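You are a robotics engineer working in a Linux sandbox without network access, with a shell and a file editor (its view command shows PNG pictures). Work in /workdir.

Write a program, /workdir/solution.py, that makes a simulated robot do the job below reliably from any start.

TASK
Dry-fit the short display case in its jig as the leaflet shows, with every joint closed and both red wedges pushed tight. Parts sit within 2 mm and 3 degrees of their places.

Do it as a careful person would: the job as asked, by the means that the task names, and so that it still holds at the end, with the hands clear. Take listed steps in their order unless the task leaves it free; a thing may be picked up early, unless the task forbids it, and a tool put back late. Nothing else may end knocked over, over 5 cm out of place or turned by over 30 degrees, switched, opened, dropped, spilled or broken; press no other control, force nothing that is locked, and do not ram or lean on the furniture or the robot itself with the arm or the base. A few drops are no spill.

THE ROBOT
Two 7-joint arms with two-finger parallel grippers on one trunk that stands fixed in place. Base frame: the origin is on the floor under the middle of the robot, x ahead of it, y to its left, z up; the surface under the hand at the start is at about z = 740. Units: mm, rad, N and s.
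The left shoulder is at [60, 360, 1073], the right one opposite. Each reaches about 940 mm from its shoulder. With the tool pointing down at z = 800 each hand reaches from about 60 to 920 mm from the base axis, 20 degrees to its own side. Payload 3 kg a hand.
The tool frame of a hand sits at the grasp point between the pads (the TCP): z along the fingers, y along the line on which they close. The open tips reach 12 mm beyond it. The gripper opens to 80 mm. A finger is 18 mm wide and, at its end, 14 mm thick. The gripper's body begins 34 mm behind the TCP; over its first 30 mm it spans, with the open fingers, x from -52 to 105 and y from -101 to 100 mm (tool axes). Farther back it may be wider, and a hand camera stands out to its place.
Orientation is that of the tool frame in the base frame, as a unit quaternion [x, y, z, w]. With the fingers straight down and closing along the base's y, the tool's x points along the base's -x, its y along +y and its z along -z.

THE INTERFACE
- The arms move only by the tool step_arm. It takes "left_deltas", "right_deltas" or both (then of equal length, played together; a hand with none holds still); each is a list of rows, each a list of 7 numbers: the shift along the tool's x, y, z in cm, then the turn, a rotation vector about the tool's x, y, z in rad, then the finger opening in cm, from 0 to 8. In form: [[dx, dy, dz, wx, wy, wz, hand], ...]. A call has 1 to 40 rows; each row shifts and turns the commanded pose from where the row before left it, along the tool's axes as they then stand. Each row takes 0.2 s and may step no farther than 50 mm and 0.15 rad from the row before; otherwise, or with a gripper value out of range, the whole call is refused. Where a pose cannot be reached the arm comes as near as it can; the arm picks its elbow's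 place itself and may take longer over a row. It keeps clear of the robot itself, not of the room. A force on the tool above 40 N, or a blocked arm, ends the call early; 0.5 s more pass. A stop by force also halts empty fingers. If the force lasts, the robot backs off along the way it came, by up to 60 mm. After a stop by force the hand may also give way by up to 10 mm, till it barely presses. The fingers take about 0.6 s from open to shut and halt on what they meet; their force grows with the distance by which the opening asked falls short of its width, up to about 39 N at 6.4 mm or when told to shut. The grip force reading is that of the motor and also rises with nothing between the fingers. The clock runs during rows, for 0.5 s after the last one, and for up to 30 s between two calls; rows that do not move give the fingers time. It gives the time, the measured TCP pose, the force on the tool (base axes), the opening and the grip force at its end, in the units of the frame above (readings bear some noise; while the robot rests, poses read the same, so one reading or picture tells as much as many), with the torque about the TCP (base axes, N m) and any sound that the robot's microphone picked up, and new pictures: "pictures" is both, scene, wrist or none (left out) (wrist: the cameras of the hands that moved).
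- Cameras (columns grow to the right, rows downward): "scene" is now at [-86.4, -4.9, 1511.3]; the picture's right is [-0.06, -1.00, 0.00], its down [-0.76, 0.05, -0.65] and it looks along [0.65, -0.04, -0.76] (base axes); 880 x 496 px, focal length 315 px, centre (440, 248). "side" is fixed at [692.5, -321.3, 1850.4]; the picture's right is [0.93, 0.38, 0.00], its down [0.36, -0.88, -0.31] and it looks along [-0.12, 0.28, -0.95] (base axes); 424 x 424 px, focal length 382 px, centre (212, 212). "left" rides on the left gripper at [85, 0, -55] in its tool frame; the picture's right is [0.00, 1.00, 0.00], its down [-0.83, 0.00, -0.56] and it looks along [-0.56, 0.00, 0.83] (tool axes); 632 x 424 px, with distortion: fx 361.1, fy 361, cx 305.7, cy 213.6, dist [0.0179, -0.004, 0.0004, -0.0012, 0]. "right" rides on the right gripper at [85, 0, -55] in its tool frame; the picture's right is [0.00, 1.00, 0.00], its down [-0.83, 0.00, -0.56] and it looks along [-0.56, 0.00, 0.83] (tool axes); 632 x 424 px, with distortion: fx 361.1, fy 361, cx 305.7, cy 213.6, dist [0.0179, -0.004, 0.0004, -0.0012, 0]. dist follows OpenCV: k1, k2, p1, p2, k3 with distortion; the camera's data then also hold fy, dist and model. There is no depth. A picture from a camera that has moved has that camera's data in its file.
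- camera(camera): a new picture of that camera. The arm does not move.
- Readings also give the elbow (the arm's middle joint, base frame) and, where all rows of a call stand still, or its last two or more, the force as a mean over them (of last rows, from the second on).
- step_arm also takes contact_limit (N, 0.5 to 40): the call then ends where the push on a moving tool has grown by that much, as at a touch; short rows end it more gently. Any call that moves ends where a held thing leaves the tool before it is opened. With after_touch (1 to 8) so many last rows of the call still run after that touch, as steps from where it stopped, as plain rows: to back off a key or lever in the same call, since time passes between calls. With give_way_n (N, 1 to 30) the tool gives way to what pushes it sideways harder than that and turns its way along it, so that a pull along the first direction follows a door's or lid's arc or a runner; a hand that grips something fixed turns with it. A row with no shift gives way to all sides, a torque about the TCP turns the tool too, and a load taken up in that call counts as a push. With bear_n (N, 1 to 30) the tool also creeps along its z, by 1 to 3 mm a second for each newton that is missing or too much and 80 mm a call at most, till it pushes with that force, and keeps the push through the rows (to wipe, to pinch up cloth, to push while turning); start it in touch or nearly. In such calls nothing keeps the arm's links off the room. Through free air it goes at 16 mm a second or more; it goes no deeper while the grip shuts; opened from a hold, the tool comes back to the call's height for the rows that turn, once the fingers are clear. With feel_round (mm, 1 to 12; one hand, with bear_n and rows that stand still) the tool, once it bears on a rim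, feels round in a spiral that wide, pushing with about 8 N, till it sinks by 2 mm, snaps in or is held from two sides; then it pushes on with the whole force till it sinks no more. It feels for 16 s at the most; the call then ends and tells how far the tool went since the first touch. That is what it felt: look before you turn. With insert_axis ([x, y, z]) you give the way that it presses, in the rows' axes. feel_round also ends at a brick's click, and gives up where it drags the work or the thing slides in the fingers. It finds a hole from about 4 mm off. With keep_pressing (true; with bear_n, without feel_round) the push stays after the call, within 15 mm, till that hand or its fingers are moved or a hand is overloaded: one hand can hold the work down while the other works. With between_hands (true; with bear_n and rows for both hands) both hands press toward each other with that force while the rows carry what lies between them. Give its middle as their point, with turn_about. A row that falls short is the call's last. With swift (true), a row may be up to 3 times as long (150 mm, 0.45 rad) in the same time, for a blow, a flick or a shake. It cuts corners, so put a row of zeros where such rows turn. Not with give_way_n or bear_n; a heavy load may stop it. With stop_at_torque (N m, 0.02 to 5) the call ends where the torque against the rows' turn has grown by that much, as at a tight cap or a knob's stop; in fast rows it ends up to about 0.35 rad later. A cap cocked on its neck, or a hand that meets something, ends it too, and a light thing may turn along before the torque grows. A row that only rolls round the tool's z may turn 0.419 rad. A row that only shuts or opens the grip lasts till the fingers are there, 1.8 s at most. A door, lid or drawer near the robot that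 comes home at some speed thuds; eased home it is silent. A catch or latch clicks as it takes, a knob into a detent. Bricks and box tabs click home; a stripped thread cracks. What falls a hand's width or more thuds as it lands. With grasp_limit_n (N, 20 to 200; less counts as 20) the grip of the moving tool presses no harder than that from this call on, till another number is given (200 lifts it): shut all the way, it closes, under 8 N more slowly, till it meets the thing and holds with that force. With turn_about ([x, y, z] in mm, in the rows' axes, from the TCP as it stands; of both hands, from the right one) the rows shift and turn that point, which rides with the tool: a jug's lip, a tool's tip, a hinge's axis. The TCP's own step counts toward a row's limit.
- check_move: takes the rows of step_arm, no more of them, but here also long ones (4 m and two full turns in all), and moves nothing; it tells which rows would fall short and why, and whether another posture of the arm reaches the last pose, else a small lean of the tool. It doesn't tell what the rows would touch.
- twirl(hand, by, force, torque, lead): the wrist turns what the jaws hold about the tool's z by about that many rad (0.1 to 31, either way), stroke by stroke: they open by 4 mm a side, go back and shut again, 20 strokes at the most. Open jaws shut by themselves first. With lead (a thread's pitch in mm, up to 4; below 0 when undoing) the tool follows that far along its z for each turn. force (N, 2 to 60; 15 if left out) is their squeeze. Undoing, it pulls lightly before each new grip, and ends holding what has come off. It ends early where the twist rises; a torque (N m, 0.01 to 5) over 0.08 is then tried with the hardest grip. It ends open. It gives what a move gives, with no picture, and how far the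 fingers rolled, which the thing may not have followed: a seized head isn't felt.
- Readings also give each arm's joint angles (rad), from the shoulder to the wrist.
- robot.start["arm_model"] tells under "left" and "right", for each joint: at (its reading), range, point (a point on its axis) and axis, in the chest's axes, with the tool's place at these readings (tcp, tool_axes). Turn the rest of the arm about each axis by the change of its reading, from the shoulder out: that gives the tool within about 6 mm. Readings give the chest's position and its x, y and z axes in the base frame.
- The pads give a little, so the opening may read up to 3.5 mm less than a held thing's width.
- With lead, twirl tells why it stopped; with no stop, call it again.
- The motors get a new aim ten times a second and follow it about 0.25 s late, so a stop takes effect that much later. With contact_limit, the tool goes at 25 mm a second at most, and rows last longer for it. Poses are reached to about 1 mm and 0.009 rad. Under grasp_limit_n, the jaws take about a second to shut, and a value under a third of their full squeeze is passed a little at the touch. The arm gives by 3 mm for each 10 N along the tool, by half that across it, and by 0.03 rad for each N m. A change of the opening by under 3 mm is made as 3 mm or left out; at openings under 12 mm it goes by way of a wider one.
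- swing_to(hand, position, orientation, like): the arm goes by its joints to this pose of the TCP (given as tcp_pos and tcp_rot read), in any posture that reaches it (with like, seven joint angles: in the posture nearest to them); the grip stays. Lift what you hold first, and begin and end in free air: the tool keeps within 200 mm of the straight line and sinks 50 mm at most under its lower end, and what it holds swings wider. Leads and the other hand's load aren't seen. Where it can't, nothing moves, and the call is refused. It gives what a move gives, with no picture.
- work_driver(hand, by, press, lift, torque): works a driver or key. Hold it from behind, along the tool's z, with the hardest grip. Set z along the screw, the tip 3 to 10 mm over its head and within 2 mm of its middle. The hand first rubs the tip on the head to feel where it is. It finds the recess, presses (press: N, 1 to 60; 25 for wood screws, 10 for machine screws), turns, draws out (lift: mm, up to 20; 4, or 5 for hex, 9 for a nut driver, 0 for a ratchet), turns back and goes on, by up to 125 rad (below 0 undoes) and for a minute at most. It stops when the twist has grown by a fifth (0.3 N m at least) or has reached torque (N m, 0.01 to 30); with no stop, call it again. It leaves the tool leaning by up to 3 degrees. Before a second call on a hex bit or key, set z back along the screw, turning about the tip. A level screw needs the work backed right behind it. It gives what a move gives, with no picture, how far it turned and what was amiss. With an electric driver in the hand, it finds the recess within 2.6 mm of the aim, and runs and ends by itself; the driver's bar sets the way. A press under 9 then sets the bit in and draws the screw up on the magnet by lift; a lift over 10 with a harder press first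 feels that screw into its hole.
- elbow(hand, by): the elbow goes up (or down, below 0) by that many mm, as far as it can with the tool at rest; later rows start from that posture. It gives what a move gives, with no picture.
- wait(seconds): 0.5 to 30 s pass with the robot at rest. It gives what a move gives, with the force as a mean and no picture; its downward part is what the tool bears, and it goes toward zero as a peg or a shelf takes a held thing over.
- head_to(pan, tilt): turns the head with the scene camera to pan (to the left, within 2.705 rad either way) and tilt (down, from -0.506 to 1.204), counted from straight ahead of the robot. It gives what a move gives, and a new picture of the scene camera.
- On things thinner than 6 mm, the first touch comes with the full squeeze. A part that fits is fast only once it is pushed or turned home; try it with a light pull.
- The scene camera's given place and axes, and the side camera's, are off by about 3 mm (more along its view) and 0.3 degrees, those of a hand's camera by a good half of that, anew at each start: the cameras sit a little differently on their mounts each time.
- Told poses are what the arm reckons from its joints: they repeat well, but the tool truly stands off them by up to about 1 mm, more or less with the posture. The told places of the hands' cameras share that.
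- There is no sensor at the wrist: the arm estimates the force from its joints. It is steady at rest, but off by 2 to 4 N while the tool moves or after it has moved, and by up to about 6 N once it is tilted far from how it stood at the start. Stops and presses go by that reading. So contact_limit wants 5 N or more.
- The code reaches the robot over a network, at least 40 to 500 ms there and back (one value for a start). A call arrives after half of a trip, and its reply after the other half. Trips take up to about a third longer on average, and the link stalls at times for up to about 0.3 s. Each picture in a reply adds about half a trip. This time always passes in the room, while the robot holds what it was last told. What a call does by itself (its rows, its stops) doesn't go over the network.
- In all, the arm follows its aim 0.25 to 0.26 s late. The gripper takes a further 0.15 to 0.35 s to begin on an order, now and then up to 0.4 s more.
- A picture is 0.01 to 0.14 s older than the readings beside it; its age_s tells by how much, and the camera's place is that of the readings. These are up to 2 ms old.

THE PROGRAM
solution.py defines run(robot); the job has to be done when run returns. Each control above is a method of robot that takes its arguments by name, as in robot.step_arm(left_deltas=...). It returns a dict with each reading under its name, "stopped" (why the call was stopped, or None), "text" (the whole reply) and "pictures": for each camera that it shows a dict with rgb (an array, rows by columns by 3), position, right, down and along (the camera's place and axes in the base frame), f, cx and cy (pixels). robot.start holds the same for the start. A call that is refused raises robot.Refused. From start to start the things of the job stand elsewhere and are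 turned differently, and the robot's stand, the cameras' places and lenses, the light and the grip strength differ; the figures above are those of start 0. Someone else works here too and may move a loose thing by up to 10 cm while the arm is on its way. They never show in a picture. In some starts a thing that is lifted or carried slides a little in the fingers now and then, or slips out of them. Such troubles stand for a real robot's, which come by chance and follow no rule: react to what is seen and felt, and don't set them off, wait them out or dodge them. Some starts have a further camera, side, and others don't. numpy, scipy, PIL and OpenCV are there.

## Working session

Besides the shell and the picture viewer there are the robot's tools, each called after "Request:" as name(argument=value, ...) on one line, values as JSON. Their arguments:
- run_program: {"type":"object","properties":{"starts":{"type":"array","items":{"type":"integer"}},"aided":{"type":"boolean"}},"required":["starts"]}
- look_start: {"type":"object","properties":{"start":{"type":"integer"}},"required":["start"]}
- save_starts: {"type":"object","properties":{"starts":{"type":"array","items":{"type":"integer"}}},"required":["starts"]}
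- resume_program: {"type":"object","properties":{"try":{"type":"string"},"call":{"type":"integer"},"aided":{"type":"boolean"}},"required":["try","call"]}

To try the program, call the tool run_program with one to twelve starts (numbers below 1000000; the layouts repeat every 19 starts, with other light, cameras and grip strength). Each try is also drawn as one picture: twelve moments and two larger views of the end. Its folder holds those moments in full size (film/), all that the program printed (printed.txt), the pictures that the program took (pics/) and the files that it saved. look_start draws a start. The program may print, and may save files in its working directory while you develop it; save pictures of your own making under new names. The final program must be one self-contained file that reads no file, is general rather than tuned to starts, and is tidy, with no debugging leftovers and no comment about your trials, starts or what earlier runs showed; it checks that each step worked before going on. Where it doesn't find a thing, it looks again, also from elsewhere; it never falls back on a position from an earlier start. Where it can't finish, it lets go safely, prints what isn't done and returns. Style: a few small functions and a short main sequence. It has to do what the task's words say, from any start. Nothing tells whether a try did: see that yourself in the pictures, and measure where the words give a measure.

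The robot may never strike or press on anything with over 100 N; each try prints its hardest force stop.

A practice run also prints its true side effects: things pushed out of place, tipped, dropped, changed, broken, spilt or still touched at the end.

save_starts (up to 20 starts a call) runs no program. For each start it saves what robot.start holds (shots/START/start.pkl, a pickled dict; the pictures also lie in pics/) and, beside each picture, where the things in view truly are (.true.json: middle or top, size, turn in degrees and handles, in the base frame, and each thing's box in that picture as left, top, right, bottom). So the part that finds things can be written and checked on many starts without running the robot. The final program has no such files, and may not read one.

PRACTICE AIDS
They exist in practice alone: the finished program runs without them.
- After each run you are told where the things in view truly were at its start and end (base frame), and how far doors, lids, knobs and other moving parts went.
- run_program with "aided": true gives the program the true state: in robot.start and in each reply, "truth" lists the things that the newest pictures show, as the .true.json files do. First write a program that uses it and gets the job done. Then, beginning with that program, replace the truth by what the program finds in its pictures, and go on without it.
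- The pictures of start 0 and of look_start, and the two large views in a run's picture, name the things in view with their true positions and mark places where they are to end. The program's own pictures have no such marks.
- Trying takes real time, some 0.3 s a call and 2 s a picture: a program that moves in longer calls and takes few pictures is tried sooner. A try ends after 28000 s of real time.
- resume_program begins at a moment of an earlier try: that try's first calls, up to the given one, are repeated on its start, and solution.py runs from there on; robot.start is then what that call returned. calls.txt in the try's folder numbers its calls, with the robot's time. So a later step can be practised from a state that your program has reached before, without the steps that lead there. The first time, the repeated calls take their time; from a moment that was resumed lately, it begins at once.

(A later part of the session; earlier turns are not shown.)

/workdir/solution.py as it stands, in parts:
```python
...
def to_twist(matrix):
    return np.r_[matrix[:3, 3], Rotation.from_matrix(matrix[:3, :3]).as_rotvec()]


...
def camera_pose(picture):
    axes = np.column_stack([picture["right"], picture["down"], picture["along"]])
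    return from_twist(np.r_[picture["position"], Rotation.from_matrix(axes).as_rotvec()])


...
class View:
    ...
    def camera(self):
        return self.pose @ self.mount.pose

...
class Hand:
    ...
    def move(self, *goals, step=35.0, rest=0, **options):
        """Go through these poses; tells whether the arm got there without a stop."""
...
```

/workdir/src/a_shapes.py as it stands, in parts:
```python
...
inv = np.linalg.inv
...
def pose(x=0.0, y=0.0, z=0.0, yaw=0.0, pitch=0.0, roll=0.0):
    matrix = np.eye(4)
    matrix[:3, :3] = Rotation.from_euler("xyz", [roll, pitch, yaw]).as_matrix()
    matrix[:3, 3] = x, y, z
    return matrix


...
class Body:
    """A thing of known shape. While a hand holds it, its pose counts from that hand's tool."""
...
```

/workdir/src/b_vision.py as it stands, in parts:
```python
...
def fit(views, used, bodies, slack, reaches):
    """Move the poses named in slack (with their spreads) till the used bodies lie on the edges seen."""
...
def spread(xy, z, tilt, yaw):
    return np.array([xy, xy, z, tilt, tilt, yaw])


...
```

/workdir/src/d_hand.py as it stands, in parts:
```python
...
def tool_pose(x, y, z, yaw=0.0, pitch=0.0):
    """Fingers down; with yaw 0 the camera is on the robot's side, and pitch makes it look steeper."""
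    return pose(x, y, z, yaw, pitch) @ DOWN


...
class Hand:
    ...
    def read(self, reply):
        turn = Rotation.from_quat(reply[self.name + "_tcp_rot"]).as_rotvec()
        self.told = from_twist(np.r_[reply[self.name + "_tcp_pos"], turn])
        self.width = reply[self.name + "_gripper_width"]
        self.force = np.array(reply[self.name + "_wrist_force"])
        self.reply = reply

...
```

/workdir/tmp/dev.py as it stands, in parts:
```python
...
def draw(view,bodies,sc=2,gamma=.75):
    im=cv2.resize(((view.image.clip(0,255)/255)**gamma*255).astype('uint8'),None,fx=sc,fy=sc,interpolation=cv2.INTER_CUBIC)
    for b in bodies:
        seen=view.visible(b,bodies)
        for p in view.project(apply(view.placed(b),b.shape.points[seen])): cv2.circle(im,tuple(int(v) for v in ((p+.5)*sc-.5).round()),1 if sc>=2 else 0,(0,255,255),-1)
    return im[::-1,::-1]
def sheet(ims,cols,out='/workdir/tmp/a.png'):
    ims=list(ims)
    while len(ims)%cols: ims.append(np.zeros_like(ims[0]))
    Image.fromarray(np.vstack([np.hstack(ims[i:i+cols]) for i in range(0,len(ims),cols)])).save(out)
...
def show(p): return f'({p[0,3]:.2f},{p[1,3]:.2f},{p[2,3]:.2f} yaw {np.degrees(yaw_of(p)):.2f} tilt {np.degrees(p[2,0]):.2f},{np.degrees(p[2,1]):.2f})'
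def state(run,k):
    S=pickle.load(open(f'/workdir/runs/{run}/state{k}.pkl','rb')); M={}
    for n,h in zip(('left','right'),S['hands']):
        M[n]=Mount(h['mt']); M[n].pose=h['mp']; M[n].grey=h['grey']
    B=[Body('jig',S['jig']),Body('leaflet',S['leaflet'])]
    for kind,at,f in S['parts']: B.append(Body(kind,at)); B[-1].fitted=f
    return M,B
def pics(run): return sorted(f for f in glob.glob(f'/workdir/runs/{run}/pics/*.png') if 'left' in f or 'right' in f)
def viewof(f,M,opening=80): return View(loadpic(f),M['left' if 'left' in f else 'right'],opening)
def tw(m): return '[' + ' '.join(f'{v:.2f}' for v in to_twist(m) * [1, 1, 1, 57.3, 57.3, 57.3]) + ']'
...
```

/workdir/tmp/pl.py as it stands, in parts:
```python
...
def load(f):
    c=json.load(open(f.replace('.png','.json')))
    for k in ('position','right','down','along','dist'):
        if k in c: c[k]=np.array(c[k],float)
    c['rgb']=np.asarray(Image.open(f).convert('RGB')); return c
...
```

View /workdir/runs/012_start0/film.png

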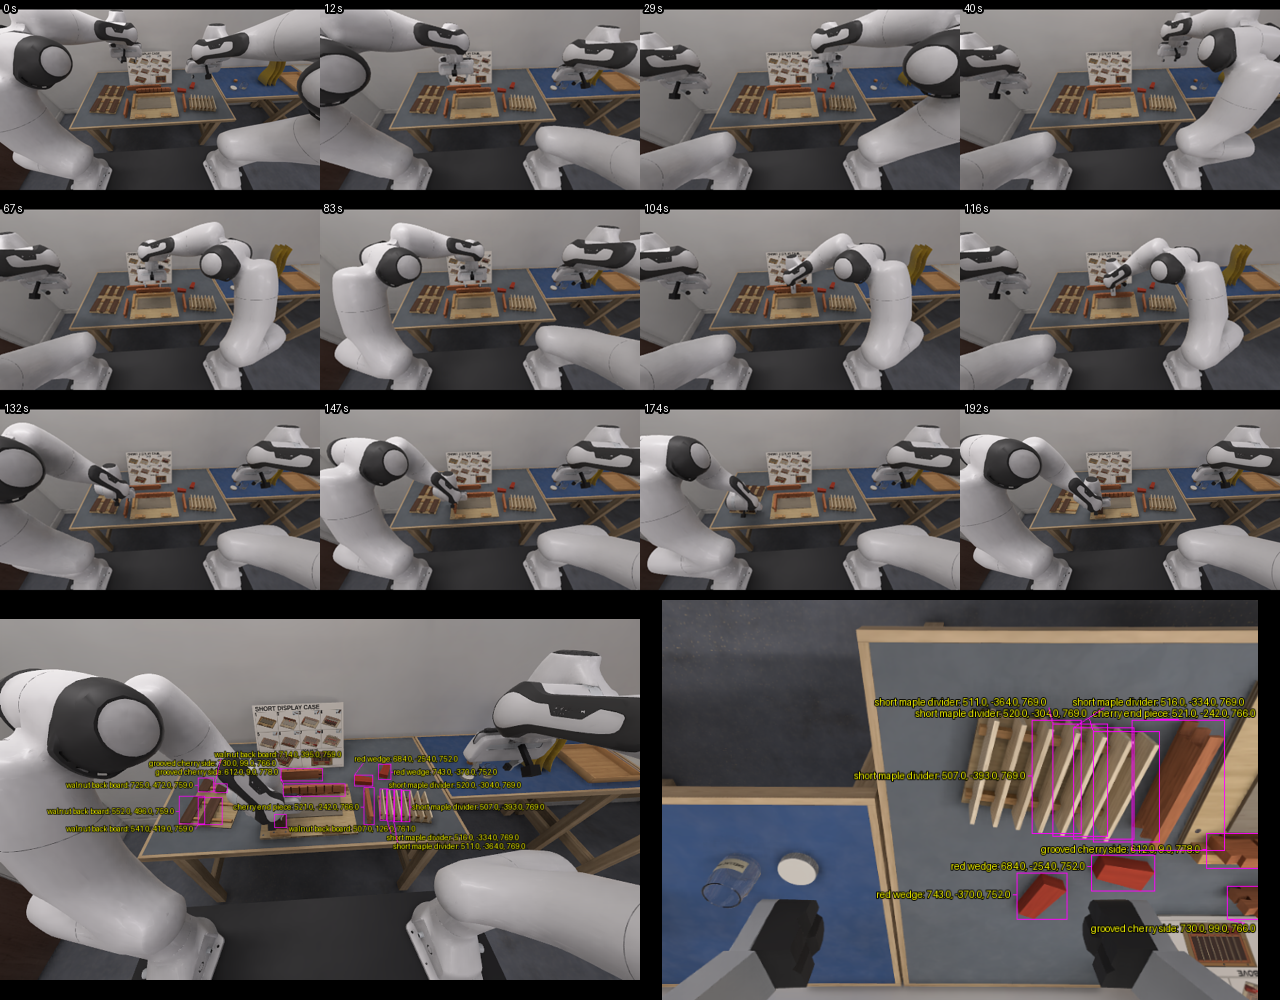

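```bash
cd /workdir; cat > tmp/t6.py <<'E'
exec(open('/workdir/tmp/dev.py').read())
run='012_start0'; M,B=state(run,2); P=pics(run); jig=B[0]; side=[b for b in B if b.fitted][0]
v=viewof(P[3],M,15.7)
fit([v],[jig],[jig],{v:spread(0.6, 0.5, 0.0008, 0.0008)},(5,4,3,2,2))
b=Body('side',inv(tool_pose(0,0,43,np.pi))); b.hand=True
b.pose=pose(0.29,1.25,0.2)@b.pose
fit([v],[b],[b],{b:np.array([.6, 1, .5, 0.005, 0.003, 0.006])},(4,3,2,2)); print(show(b.pose), show(inv(jig.pose)@v.pose@b.pose))
ims=[draw(v,[b,jig],2)]
v2=viewof(P[4],M,80); fit([v2],[jig],[jig,side],{v2:spread(0.6, 0.5, 0.0008, 0.0008)},(5,4,3,2,2)); ims.append(draw(v2,[side,jig],2))
sheet(ims,1)
E
python tmp/t6.py
```

```text
(0.42,1.30,43.26 yaw 179.90 tilt 0.04,-0.05) (71.17,-1.59,0.15 yaw -89.92 tilt 0.02,-0.17)
```

View /workdir/tmp/a.png

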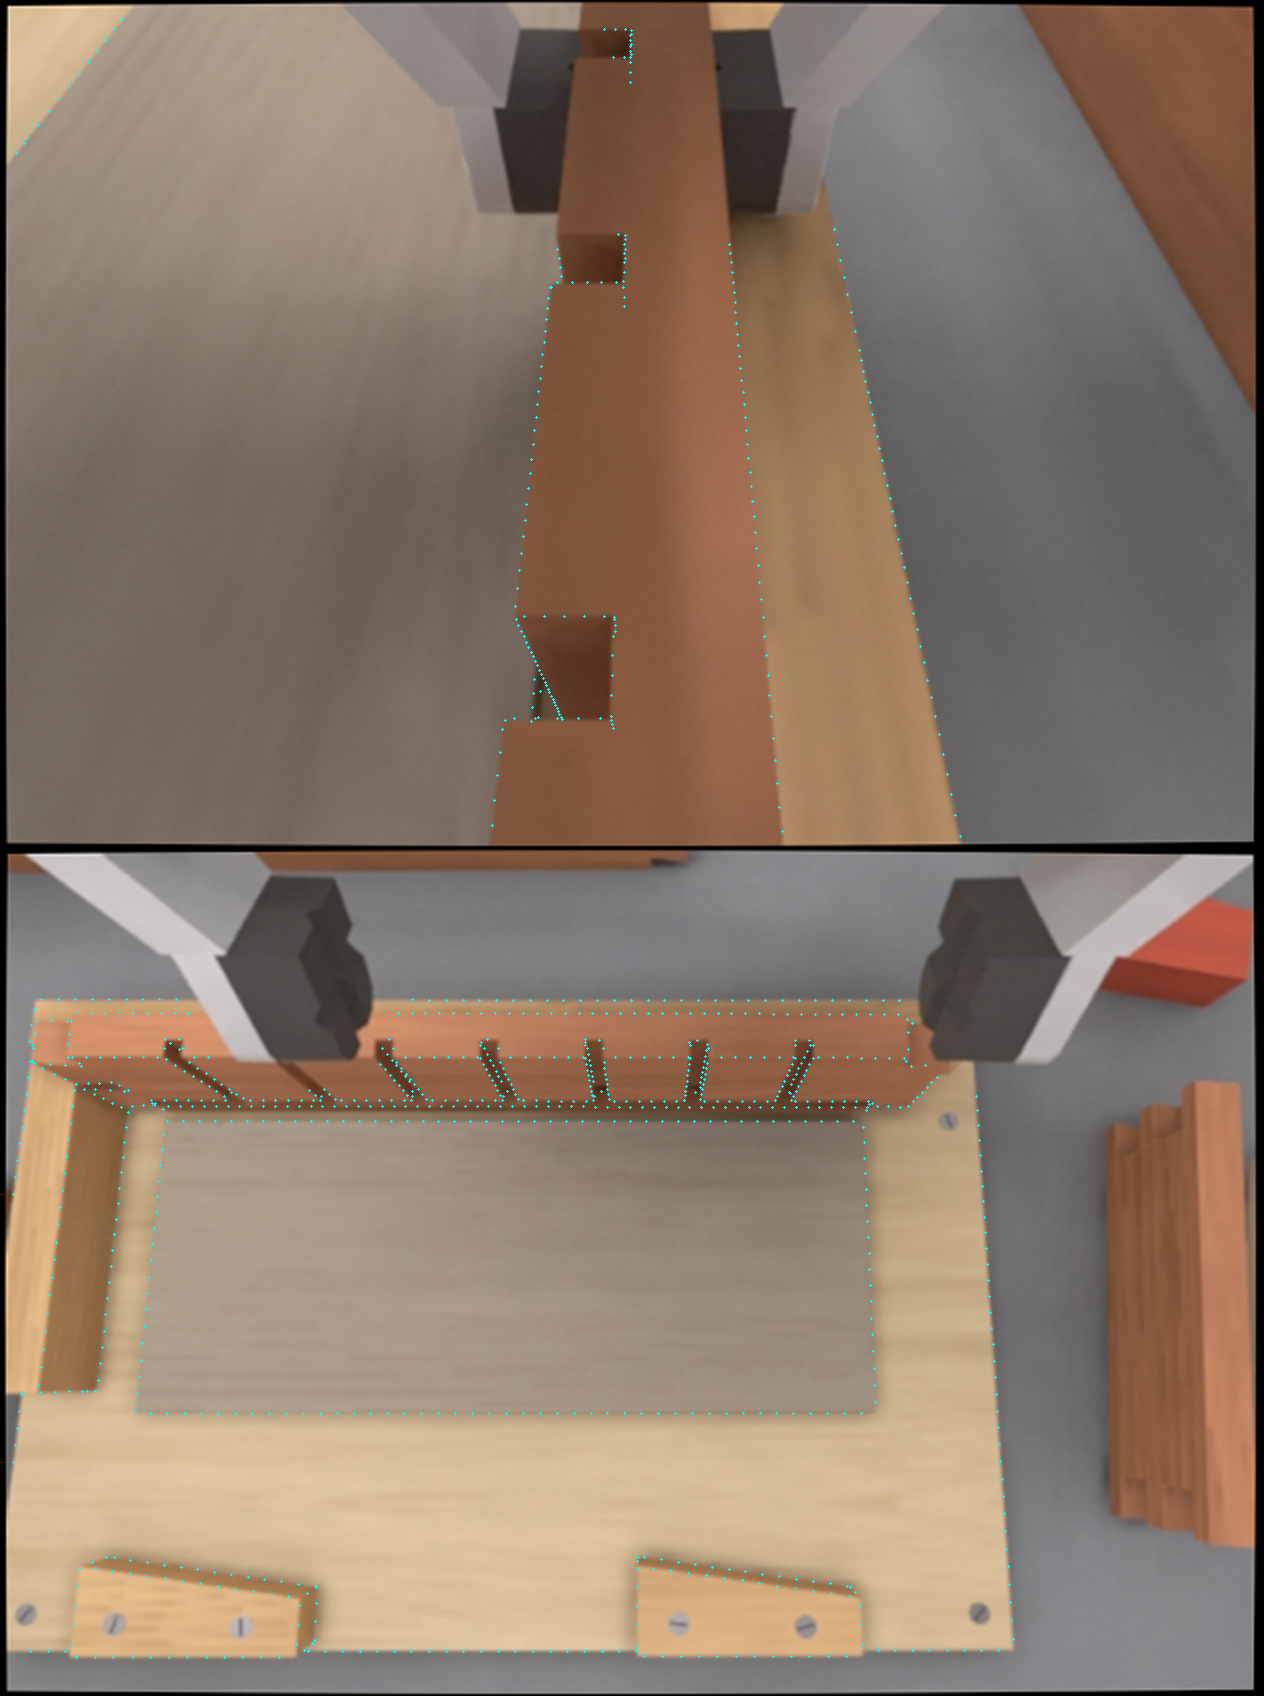

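```bash
cd /workdir; sed -n 44,60p runs/012_start0/calls.txt | cut -c1-250; cat > tmp/t6.py <<'E'
exec(open('/workdir/tmp/dev.py').read())
run='012_start0'; M,B=state(run,2); P=pics(run); jig=B[0]; side=[b for b in B if b.fitted][0]
for k in (2,3):
    v=viewof(P[k],M,15.7)
    print('told',show(inv(jig.pose)@v.told))
    for sp in (.6,3):
        v.pose=v.told.copy()
        fit([v],[jig],[jig],{v:spread(sp, 0.5, 0.0008, 0.0008)},(5,4,3,2,2)); print(sp,show(inv(jig.pose)@v.pose),tw(inv(v.told)@v.pose))
for h in M: print(h,tw(inv(M[h].told)@M[h].pose), tw(M[h].pose@inv(M[h].told)))
v=viewof(P[2],M,15.7); b=Body('side',pose(0.29,1.25,0.2)@inv(tool_pose(0,0,43,np.pi))); b.hand=True
fit([v],[jig],[jig,b],{v:spread(.6, 0.5, 0.0008, 0.0008)},(5,4,3,2,2))
sheet([draw(v,[b,jig],2)],1)
E
python tmp/t6.py
```

```text
44 98.5 s step_arm
45 100.0 s step_arm
46 101.6 s step_arm
47 103.8 s step_arm
48 103.9 s camera
49 107.7 s step_arm
50 109.5 s step_arm
51 109.6 s camera
52 112.1 s step_arm
53 113.1 s step_arm
54 114.5 s step_arm
55 116.1 s step_arm
56 120.7 s step_arm
57 120.8 s camera
58 123.3 s step_arm
59 123.4 s camera
60 128.1 s step_arm
told (71.38,-2.02,106.93 yaw 89.98 tilt 0.05,0.28)
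0.6 (70.77,-2.30,107.28 yaw 89.99 tilt 0.07,0.29) [0.28 0.62 -0.35 -0.01 0.01 -0.01]
3 (70.74,-2.58,107.32 yaw 89.98 tilt 0.06,0.28) [0.56 0.64 -0.39 -0.00 0.00 -0.00]
told (72.74,-1.14,43.13 yaw 89.98 tilt 0.05,0.22)
0.6 (72.64,-1.14,43.41 yaw 89.98 tilt 0.05,0.23) [0.00 0.10 -0.28 -0.00 -0.00 -0.00]
3 (72.64,-1.15,43.41 yaw 89.98 tilt 0.05,0.22) [0.01 0.11 -0.28 -0.00 0.00 -0.00]
left [1.54 0.76 -0.98 -0.08 0.07 0.02] [-0.16 1.64 -1.36 -0.07 -0.08 -0.03]
right [-0.37 -0.61 1.11 0.05 -0.14 -0.13] [-0.08 -0.52 1.33 0.19 0.05 -0.02]
```

View /workdir/tmp/a.png

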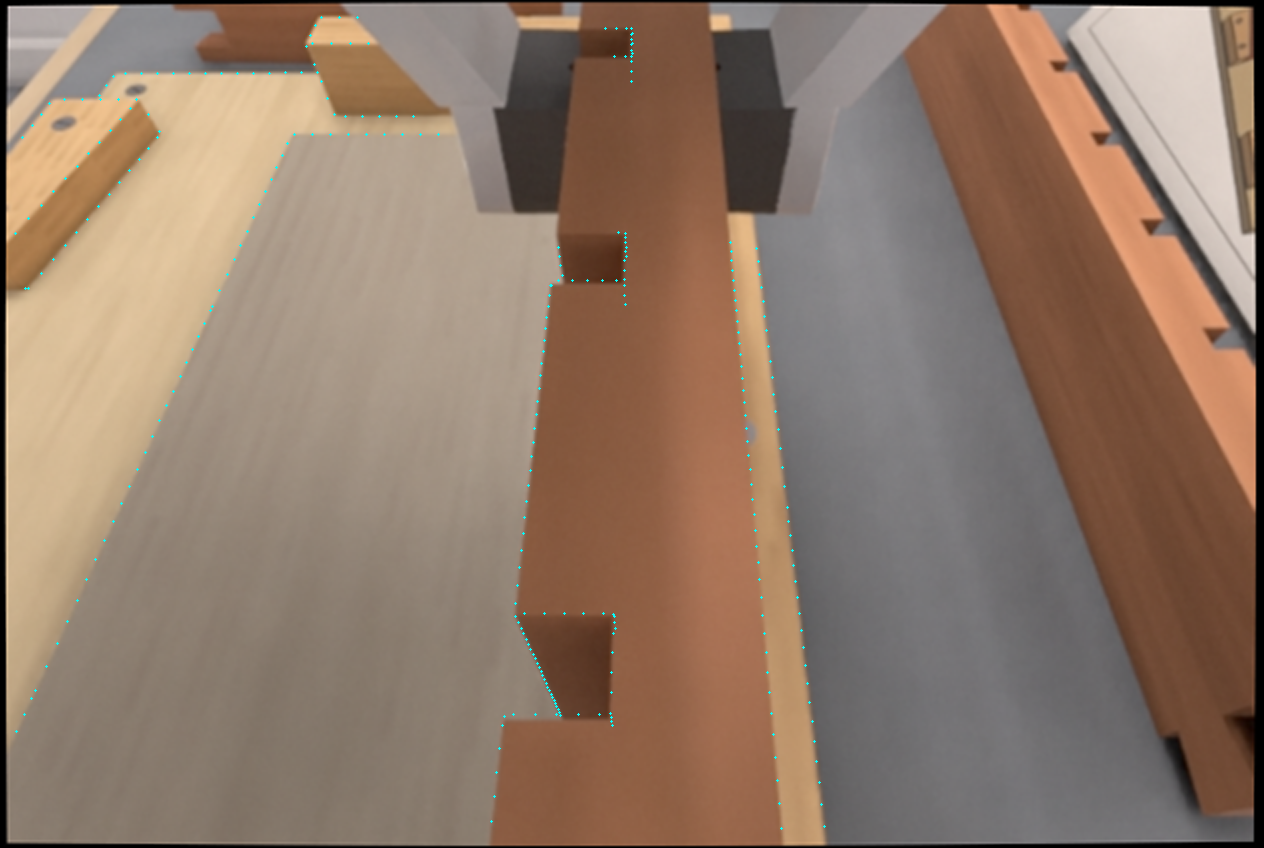

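```bash
cd /workdir; grep -n "69.5, -3" solution.py; cat runs/012_start0/pics/067_right.json; python - <<'E'
import pickle,numpy as np
d=pickle.load(open('/workdir/shots/0/start.pkl','rb'))
print(d['right_tcp_pos'],d['right_tcp_rot']); p=d['pictures']['right']; print({k:v for k,v in p.items() if k!='rgb'})
S=pickle.load(open('/workdir/runs/011_start0/state1.pkl','rb'))
np.set_printoptions(precision=4,suppress=True)
print(S['hands'][1]['mt']); print(S['jig']); print(pickle.load(open('/workdir/runs/012_start0/state2.pkl','rb'))['jig'])
E
```

```text
860:    start = bench.at(69.5, -3, 0, -QUARTER)
{"position": [611.7, -75.4, 850.9], "right": [-1.0, 0.0002, 0.0033], "down": [0.002, 0.8277, 0.5611], "along": [-0.0026, 0.5611, -0.8277], "f": 361.1, "cx": 305.7, "cy": 213.6, "fy": 361.0, "dist": [0.0179, -0.004, 0.0004, -0.0012, 0], "model": "radial", "age_s": 0.093}[489.0, -291.4, 1061.1] [0.001, 1.0, 0.001, 0.0]
{'position': array([ 403.9, -290.4, 1116.7]), 'right': array([0.0014, 1.    , 0.0015]), 'down': array([ 0.8273, -0.002 ,  0.5617]), 'along': array([ 5.617e-01,  4.000e-04, -8.273e-01]), 'f': 361.1, 'cx': 305.7, 'cy': 213.6, 'fy': 361.0, 'dist': array([ 0.0179, -0.004 ,  0.0004, -0.0012,  0.    ]), 'model': 'radial', 'age_s': 0.074}
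[[  0.0006  -0.8273  -0.5617  85.1019]
 [  1.       0.0008  -0.0001   0.941 ]
 [  0.0005  -0.5617   0.8273 -55.5981]
 [  0.       0.       0.       1.    ]]
[[  1.       0.0004  -0.0001 539.7547]
 [ -0.0004   1.      -0.0002  10.8341]
 [  0.0001   0.0002   1.     752.1046]
 [  0.       0.       0.       1.    ]]
[[  1.       0.0004  -0.0001 539.7547]
 [ -0.0004   1.      -0.0002  10.8341]
 [  0.0001   0.0002   1.     752.1046]
 [  0.       0.       0.       1.    ]]
```

```bash
cd /workdir; cat src/[a-d]_*.py > solution.py; cat >> solution.py <<'E'

np.set_printoptions(precision=2, suppress=True, linewidth=170)
def log(*a): print(*a)
def run(robot):
    hand = Hand(robot, "right")
    nominal = hand.mount.told.copy(); nominal[:3, 3] = 85, 0, -55
    rng = np.random.default_rng(0)
    hand.move(tool_pose(500, -100, 900), rest=1)
    for k in range(14):
        goal = tool_pose(*(np.array([500, -100, 900]) + rng.uniform(-8, 8, 3)))
        hand.move(goal, step=4, rest=1)
        a = hand.told
        r = robot.camera(camera="right")
        c = camera_pose(r["pictures"]["right"]) @ inv(nominal)
        b = np.array(r.get("right_tcp_pos", [0, 0, 0]))
        w = robot.wait(seconds=0.5)
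        print(k, 'move', (a - hand.aim)[:3, 3], 'camcall', b - hand.aim[:3, 3], 'cam', (c - hand.aim)[:3, 3], 'wait', np.array(w["right_tcp_pos"]) - hand.aim[:3, 3], 'rot', to_twist(inv(hand.aim) @ a)[3:] * 1000, to_twist(inv(hand.aim) @ c)[3:] * 1000)
    print(r["text"][:600])
E
```

```text
(no output)
```

Request:
run_program(starts=[0])

```text
start 0: the program ran to its end; ended at 40 s after 43 calls; force stops 0; side effects: none; picture: runs/013_start0/film.png
truly, at the start (base frame, mm): grooved cherry side middle [683.0, 10.0, 766.0], turned -90.0 degrees; grooved cherry side middle [730.0, 99.0, 766.0], turned 91.0 degrees; cherry end piece middle [494.0, 235.0, 766.0], turned 88.0 degrees; red wedge middle [684.0, -254.0, 752.0], turned 79.0 degrees; cherry end piece middle [521.0, -242.0, 766.0], turned -95.0 degrees; red wedge middle [743.0, -370.0, 752.0], turned 157.0 degrees; walnut back board middle [552.0, 496.0, 759.0], turned -98.0 degrees; walnut back board middle [541.0, 419.0, 759.0], turned -98.0 degrees; walnut back board middle [530.0, 342.0, 759.0], turned -98.0 degrees; walnut back board middle [725.0, 472.0, 759.0], turned -98.0 degrees; walnut back board middle [714.0, 395.0, 759.0], turned -98.0 degrees; walnut back board middle [703.0, 317.0, 759.0], turned -98.0 degrees; short maple divider middle [520.0, -304.0, 769.0], turned -99.0 degrees; short maple divider middle [516.0, -334.0, 769.0], turned -99.0 degrees; short maple divider middle [511.0, -364.0, 769.0], turned -99.0 degrees; short maple divider middle [507.0, -393.0, 769.0], turned -99.0 degrees
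truly, at the end (base frame, mm): grooved cherry side middle [683.0, 10.0, 766.0], turned -90.0 degrees; grooved cherry side middle [730.0, 99.0, 766.0], turned 91.0 degrees; cherry end piece middle [494.0, 235.0, 766.0], turned 88.0 degrees; red wedge middle [684.0, -254.0, 752.0], turned 79.0 degrees; cherry end piece middle [521.0, -242.0, 766.0], turned -95.0 degrees; red wedge middle [743.0, -370.0, 752.0], turned 157.0 degrees; walnut back board middle [552.0, 496.0, 759.0], turned -98.0 degrees; walnut back board middle [541.0, 419.0, 759.0], turned -98.0 degrees; walnut back board middle [530.0, 342.0, 759.0], turned -98.0 degrees; walnut back board middle [725.0, 472.0, 759.0], turned -98.0 degrees; walnut back board middle [714.0, 395.0, 759.0], turned -98.0 degrees; walnut back board middle [703.0, 317.0, 759.0], turned -98.0 degrees; short maple divider middle [520.0, -304.0, 769.0], turned -99.0 degrees; short maple divider middle [516.0, -334.0, 769.0], turned -99.0 degrees; short maple divider middle [511.0, -364.0, 769.0], turned -99.0 degrees; short maple divider middle [507.0, -393.0, 769.0], turned -99.0 degrees
0 move [-0.02 -0.27 -0.42] camcall [-502.22  103.73 -892.62] cam [0.04 0.75 0.32] wait [ 0.08 -0.27 -0.42] rot [-0. -0.  2.] [-1.77  0.78  2.11]
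1 move [0.08 0.13 0.08] camcall [-492.22   95.03 -906.62] cam [-0.04  1.05  0.45] wait [ 0.18 -0.07 -0.02] rot [-0. -0.  2.] [-1.54  0.36  1.91]
2 move [-0.22 -0.17 -0.32] camcall [-501.72   96.33 -900.72] cam [ 0.15  0.94 -0.06] wait [-0.32 -0.17 -0.12] rot [-0. -0.  2.] [-1.68  0.5   2.21]
3 move [ 0.18 -0.57 -0.32] camcall [-506.92   94.93 -892.02] cam [0.25 0.74 0.24] wait [ 0.18 -0.57 -0.22] rot [-0. -0.  2.] [-1.57  0.58  2.05]
4 move [ 0.08 -0.17  0.08] camcall [-505.72  107.43 -903.72] cam [0.25 0.62 0.54] wait [ 0.08 -0.07 -0.02] rot [-2. -0.  2.] [-1.74  0.5   2.4 ]
5 move [-0.02 -0.37  0.08] camcall [-494.82   94.23 -900.62] cam [0.15 0.84 0.34] wait [-0.02 -0.37  0.08] rot [-0. -0.  2.] [-1.85  0.5   2.25]
6 move [-0.22 -0.27 -0.22] camcall [-496.82  101.23 -892.42] cam [0.04 0.85 0.33] wait [-0.22 -0.17 -0.12] rot [-0. -0.  2.] [-1.7   0.64  2.09]
7 move [-0.02 -0.17 -0.42] camcall [-494.02   97.23 -902.32] cam [-0.04  0.85  0.05] wait [-0.02 -0.27 -0.42] rot [-2. -0.  2.] [-2.01  0.42  2.21]
8 move [-0.32 -0.17  0.48] camcall [-501.82  101.83 -907.92] cam [-0.33  0.93  0.97] wait [-0.42 -0.17  0.38] rot [-0. -0.  2.] [-1.83  0.22  2.37]
9 move [-0.32 -0.07 -0.12] camcall [-507.72   97.03 -902.42] cam [-0.23  0.85  0.27] wait [-0.32 -0.17 -0.02] rot [-0. -0.  2.] [-1.82  0.22  2.16]
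10 move [-0.02 -0.07  0.18] camcall [-503.02  101.73 -894.12] cam [0.14 0.75 0.82] wait [ 0.08 -0.07  0.28] rot [-0. -0.  2.] [-1.46  0.72  1.87]
11 move [-0.32 -0.07 -0.42] camcall [-503.52   99.63 -896.92] cam [-0.04  0.81 -0.14] wait [-0.32 -0.17 -0.52] rot [-0. -0.  2.] [-1.73  0.28  2.51]
12 move [-0.32  0.23 -0.12] camcall [-499.82   93.73 -906.92] cam [-0.24  1.12  0.15] wait [-0.32  0.13 -0.22] rot [-0. -0.  2.] [-1.74  0.36  2.4 ]
13 move [-0.02  0.03 -0.12] camcall [-497.72   98.83 -897.12] cam [-0.16  0.81  0.42] wait [-0.02  0.23  0.08] rot [-0. -0.  2.] [-1.73  0.72  2.56]
taken
```

```bash
cd /workdir; cat src/[a-d]_*.py > solution.py; cat >> solution.py <<'E'

np.set_printoptions(precision=2, suppress=True, linewidth=170)
def log(*a): print(*a)
def run(robot):
    out = open('o.txt', 'w')
    for name in ("left", "right"):
        hand = Hand(robot, name); s = hand.side
        nominal = hand.mount.told.copy(); nominal[:3, 3] = 85, 0, -55
        for place in [(500, s*100, 950, 0, 0), (500, s*100, 950, -s*1.5, 0), (500, s*100, 950, s*1.5, 0), (500, s*100, 950, 0, 0.5), (700, s*400, 900, 0, 0), (400, s*500, 900, 0, 0), (600, -s*50, 880, 0, 0), (400, s*400, 1050, 0, 0)]:
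            hand.move(tool_pose(*place), rest=2)
            a = hand.told
            c = camera_pose(robot.camera(camera=name)["pictures"][name]) @ inv(nominal)
            print(name, place, 'tcp-aim', (a - hand.aim)[:3, 3], 'cam-tcp', (c - a)[:3, 3], 'rot', Rotation.from_matrix(c[:3,:3] @ a[:3,:3].T).as_rotvec() * 1000, file=out)
E
```

```text
(no output)
```

Request:
run_program(starts=[0,19])

```text
start 0: the program ran to its end; ended at 62 s after 32 calls; force stops 0; side effects: none; picture: runs/014_start0/film.png
truly, at the start (base frame, mm): grooved cherry side middle [683.0, 10.0, 766.0], turned -90.0 degrees; grooved cherry side middle [730.0, 99.0, 766.0], turned 91.0 degrees; cherry end piece middle [494.0, 235.0, 766.0], turned 88.0 degrees; red wedge middle [684.0, -254.0, 752.0], turned 79.0 degrees; cherry end piece middle [521.0, -242.0, 766.0], turned -95.0 degrees; red wedge middle [743.0, -370.0, 752.0], turned 157.0 degrees; walnut back board middle [552.0, 496.0, 759.0], turned -98.0 degrees; walnut back board middle [541.0, 419.0, 759.0], turned -98.0 degrees; walnut back board middle [530.0, 342.0, 759.0], turned -98.0 degrees; walnut back board middle [725.0, 472.0, 759.0], turned -98.0 degrees; walnut back board middle [714.0, 395.0, 759.0], turned -98.0 degrees; walnut back board middle [703.0, 317.0, 759.0], turned -98.0 degrees; short maple divider middle [520.0, -304.0, 769.0], turned -99.0 degrees; short maple divider middle [516.0, -334.0, 769.0], turned -99.0 degrees; short maple divider middle [511.0, -364.0, 769.0], turned -99.0 degrees; short maple divider middle [507.0, -393.0, 769.0], turned -99.0 degrees
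truly, at the end (base frame, mm): grooved cherry side middle [683.0, 10.0, 766.0], turned -90.0 degrees; grooved cherry side middle [730.0, 99.0, 766.0], turned 91.0 degrees; cherry end piece middle [494.0, 235.0, 766.0], turned 88.0 degrees; red wedge middle [684.0, -254.0, 752.0], turned 79.0 degrees; cherry end piece middle [521.0, -242.0, 766.0], turned -95.0 degrees; red wedge middle [743.0, -370.0, 752.0], turned 157.0 degrees; walnut back board middle [552.0, 496.0, 759.0], turned -98.0 degrees; walnut back board middle [541.0, 419.0, 759.0], turned -98.0 degrees; walnut back board middle [530.0, 342.0, 759.0], turned -98.0 degrees; walnut back board middle [725.0, 472.0, 759.0], turned -98.0 degrees; walnut back board middle [714.0, 395.0, 759.0], turned -98.0 degrees; walnut back board middle [703.0, 317.0, 759.0], turned -98.0 degrees; short maple divider middle [520.0, -304.0, 769.0], turned -99.0 degrees; short maple divider middle [516.0, -334.0, 769.0], turned -99.0 degrees; short maple divider middle [511.0, -364.0, 769.0], turned -99.0 degrees; short maple divider middle [507.0, -393.0, 769.0], turned -99.0 degrees

start 19: the program ran to its end; ended at 59 s after 32 calls; force stops 0; side effects: none; picture: runs/014_start19/film.png
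truly, at the start (base frame, mm): grooved cherry side middle [683.0, 10.0, 766.0], turned -90.0 degrees; grooved cherry side middle [730.0, 99.0, 766.0], turned 91.0 degrees; cherry end piece middle [494.0, 235.0, 766.0], turned 88.0 degrees; red wedge middle [684.0, -254.0, 752.0], turned 79.0 degrees; cherry end piece middle [521.0, -242.0, 766.0], turned -95.0 degrees; red wedge middle [743.0, -370.0, 752.0], turned 157.0 degrees; walnut back board middle [552.0, 496.0, 759.0], turned -98.0 degrees; walnut back board middle [541.0, 419.0, 759.0], turned -98.0 degrees; walnut back board middle [530.0, 342.0, 759.0], turned -98.0 degrees; walnut back board middle [725.0, 472.0, 759.0], turned -98.0 degrees; walnut back board middle [714.0, 395.0, 759.0], turned -98.0 degrees; walnut back board middle [703.0, 317.0, 759.0], turned -98.0 degrees; short maple divider middle [520.0, -304.0, 769.0], turned -99.0 degrees; short maple divider middle [516.0, -334.0, 769.0], turned -99.0 degrees; short maple divider middle [511.0, -364.0, 769.0], turned -99.0 degrees; short maple divider middle [507.0, -393.0, 769.0], turned -99.0 degrees
truly, at the end (base frame, mm): grooved cherry side middle [683.0, 10.0, 766.0], turned -90.0 degrees; grooved cherry side middle [730.0, 99.0, 766.0], turned 91.0 degrees; cherry end piece middle [494.0, 235.0, 766.0], turned 88.0 degrees; red wedge middle [684.0, -254.0, 752.0], turned 79.0 degrees; cherry end piece middle [521.0, -242.0, 766.0], turned -95.0 degrees; red wedge middle [743.0, -370.0, 752.0], turned 157.0 degrees; walnut back board middle [552.0, 496.0, 759.0], turned -98.0 degrees; walnut back board middle [541.0, 419.0, 759.0], turned -98.0 degrees; walnut back board middle [530.0, 342.0, 759.0], turned -98.0 degrees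; walnut back board middle [725.0, 472.0, 759.0], turned -98.0 degrees; walnut back board middle [714.0, 395.0, 759.0], turned -98.0 degrees; walnut back board middle [703.0, 317.0, 759.0], turned -98.0 degrees; short maple divider middle [520.0, -304.0, 769.0], turned -99.0 degrees; short maple divider middle [516.0, -334.0, 769.0], turned -99.0 degrees; short maple divider middle [511.0, -364.0, 769.0], turned -99.0 degrees; short maple divider middle [507.0, -393.0, 769.0], turned -99.0 degrees
```

```bash
cd /workdir; cat runs/014_start0/o.txt; echo; cat runs/014_start19/o.txt
```

```text
left (500, 100, 950, 0, 0) tcp-aim [ 0.1 -0.3  0.5] cam-tcp [ 0.53  0.49 -0.66] rot [-0.9  -0.5   0.45]
left (500, 100, 950, -1.5, 0) tcp-aim [ 0.5 -0.1  0.4] cam-tcp [ 0.34  0.43 -0.59] rot [-0.64  2.79  0.29]
left (500, 100, 950, 1.5, 0) tcp-aim [ 0.5 -0.1  0.1] cam-tcp [ 0.3   0.59 -0.55] rot [ 2.42  0.52 -0.8 ]
left (500, 100, 950, 0, 0.5) tcp-aim [ 0.1 -0.   0.3] cam-tcp [ 0.04  0.54 -0.46] rot [ 0.48 -0.44  1.59]
left (700, 400, 900, 0, 0) tcp-aim [0.25 0.5  0.36] cam-tcp [-0.12  0.16 -0.64] rot [ 1.08 -0.03  0.69]
left (400, 500, 900, 0, 0) tcp-aim [-0.05 -0.7  -0.05] cam-tcp [ 0.38  0.62 -0.63] rot [-0.18  0.36  0.02]
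left (600, -50, 880, 0, 0) tcp-aim [ 0.05 -0.   -0.23] cam-tcp [ 0.16  0.13 -0.66] rot [-0.36  0.72  0.24]
left (400, 400, 1050, 0, 0) tcp-aim [-0.45  0.   -0.05] cam-tcp [ 0.07  0.61 -0.64] rot [ 1.46  0.47 -1.87]
right (500, -100, 950, 0, 0) tcp-aim [-0.12  0.09  0.08] cam-tcp [-0.02  0.71  0.58] rot [ 1.92  0.28 -0.29]
right (500, -100, 950, 1.5, 0) tcp-aim [ 0.28 -0.11  0.18] cam-tcp [0.35 1.06 0.5 ] rot [1.36 1.48 0.53]
right (500, -100, 950, -1.5, 0) tcp-aim [-0.32  0.19  0.18] cam-tcp [0.3  1.16 0.52] rot [ 0.77 -0.56  0.19]
right (500, -100, 950, 0, 0.5) tcp-aim [-0.12 -0.01 -0.02] cam-tcp [0.23 0.97 0.54] rot [-0.08 -0.37 -1.34]
right (700, -400, 900, 0, 0) tcp-aim [-0.26 -0.41  0.24] cam-tcp [-0.04  0.9   0.5 ] rot [-0.51  0.84 -1.6 ]
right (400, -500, 900, 0, 0) tcp-aim [-0.26 -0.31  0.43] cam-tcp [0.18 0.96 0.73] rot [ 1.13  0.48 -0.95]
right (600, 50, 880, 0, 0) tcp-aim [-0.46 -0.01 -0.35] cam-tcp [0.05 0.82 0.63] rot [ 1.94  0.86 -1.87]
right (400, -400, 1050, 0, 0) tcp-aim [-0.36 -0.12  0.33] cam-tcp [0.2 0.9 0.4] rot [ 0.44  0.06 -1.17]

left (500, 100, 950, 0, 0) tcp-aim [-0.01 -0.39  0.13] cam-tcp [-0.09  1.02 -0.54] rot [-0.37  1.64  0.3 ]
left (500, 100, 950, -1.5, 0) tcp-aim [ 0.39 -0.39 -0.07] cam-tcp [ 0.25  0.99 -0.51] rot [-1.5  -0.34  1.78]
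left (500, 100, 950, 1.5, 0) tcp-aim [ 0.49 -0.19 -0.07] cam-tcp [-0.14  0.73 -0.47] rot [-0.89  1.81  0.64]
left (500, 100, 950, 0, 0.5) tcp-aim [ 0.49 -0.19 -0.37] cam-tcp [-0.3   0.95 -0.82] rot [0.69 0.83 0.19]
left (700, 400, 900, 0, 0) tcp-aim [ 0.44  0.01 -0.22] cam-tcp [ 0.07  0.51 -0.75] rot [0.9  0.58 1.5 ]
left (400, 500, 900, 0, 0) tcp-aim [ 0.14 -0.59 -0.53] cam-tcp [ 0.28  0.58 -1.03] rot [0.33 0.36 1.52]
left (600, -50, 880, 0, 0) tcp-aim [ 0.34 -0.39 -0.11] cam-tcp [-0.01  0.5  -0.62] rot [-0.15  2.2   0.85]
left (400, 400, 1050, 0, 0) tcp-aim [-0.36  0.01 -0.52] cam-tcp [ 0.17  0.65 -0.95] rot [0.72 0.56 0.07]
right (500, -100, 950, 0, 0) tcp-aim [-0.1  0.1 -0.3] cam-tcp [-0.18  1.17  0.63] rot [-0.06 -0.36 -1.16]
right (500, -100, 950, 1.5, 0) tcp-aim [-0.  -0.1  0. ] cam-tcp [-0.17  1.04  0.41] rot [ 0.53 -0.15  0.77]
right (500, -100, 950, -1.5, 0) tcp-aim [-0.1 -0.3 -0.1] cam-tcp [-0.11  1.01  0.73] rot [-1.63 -1.07 -0.98]
right (500, -100, 950, 0, 0.5) tcp-aim [-0.1 -0.1  0.1] cam-tcp [-0.27  1.28  0.79] rot [ 0.3  -1.2  -0.65]
right (700, -400, 900, 0, 0) tcp-aim [-0.25 -0.3  -0.54] cam-tcp [-0.14  1.11  0.68] rot [ 0.22 -1.42  0.84]
right (400, -500, 900, 0, 0) tcp-aim [-0.55  0.5  -0.05] cam-tcp [0.03 1.26 0.53] rot [ 0.48 -0.84 -0.76]
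right (600, 50, 880, 0, 0) tcp-aim [-0.45  0.   -0.63] cam-tcp [-0.28  1.2   0.72] rot [-0.33 -0.76 -0.91]
right (400, -400, 1050, 0, 0) tcp-aim [-0.15 -0.3  -0.05] cam-tcp [0.01 1.09 0.71] rot [ 0.27 -0.56 -1.49]
```

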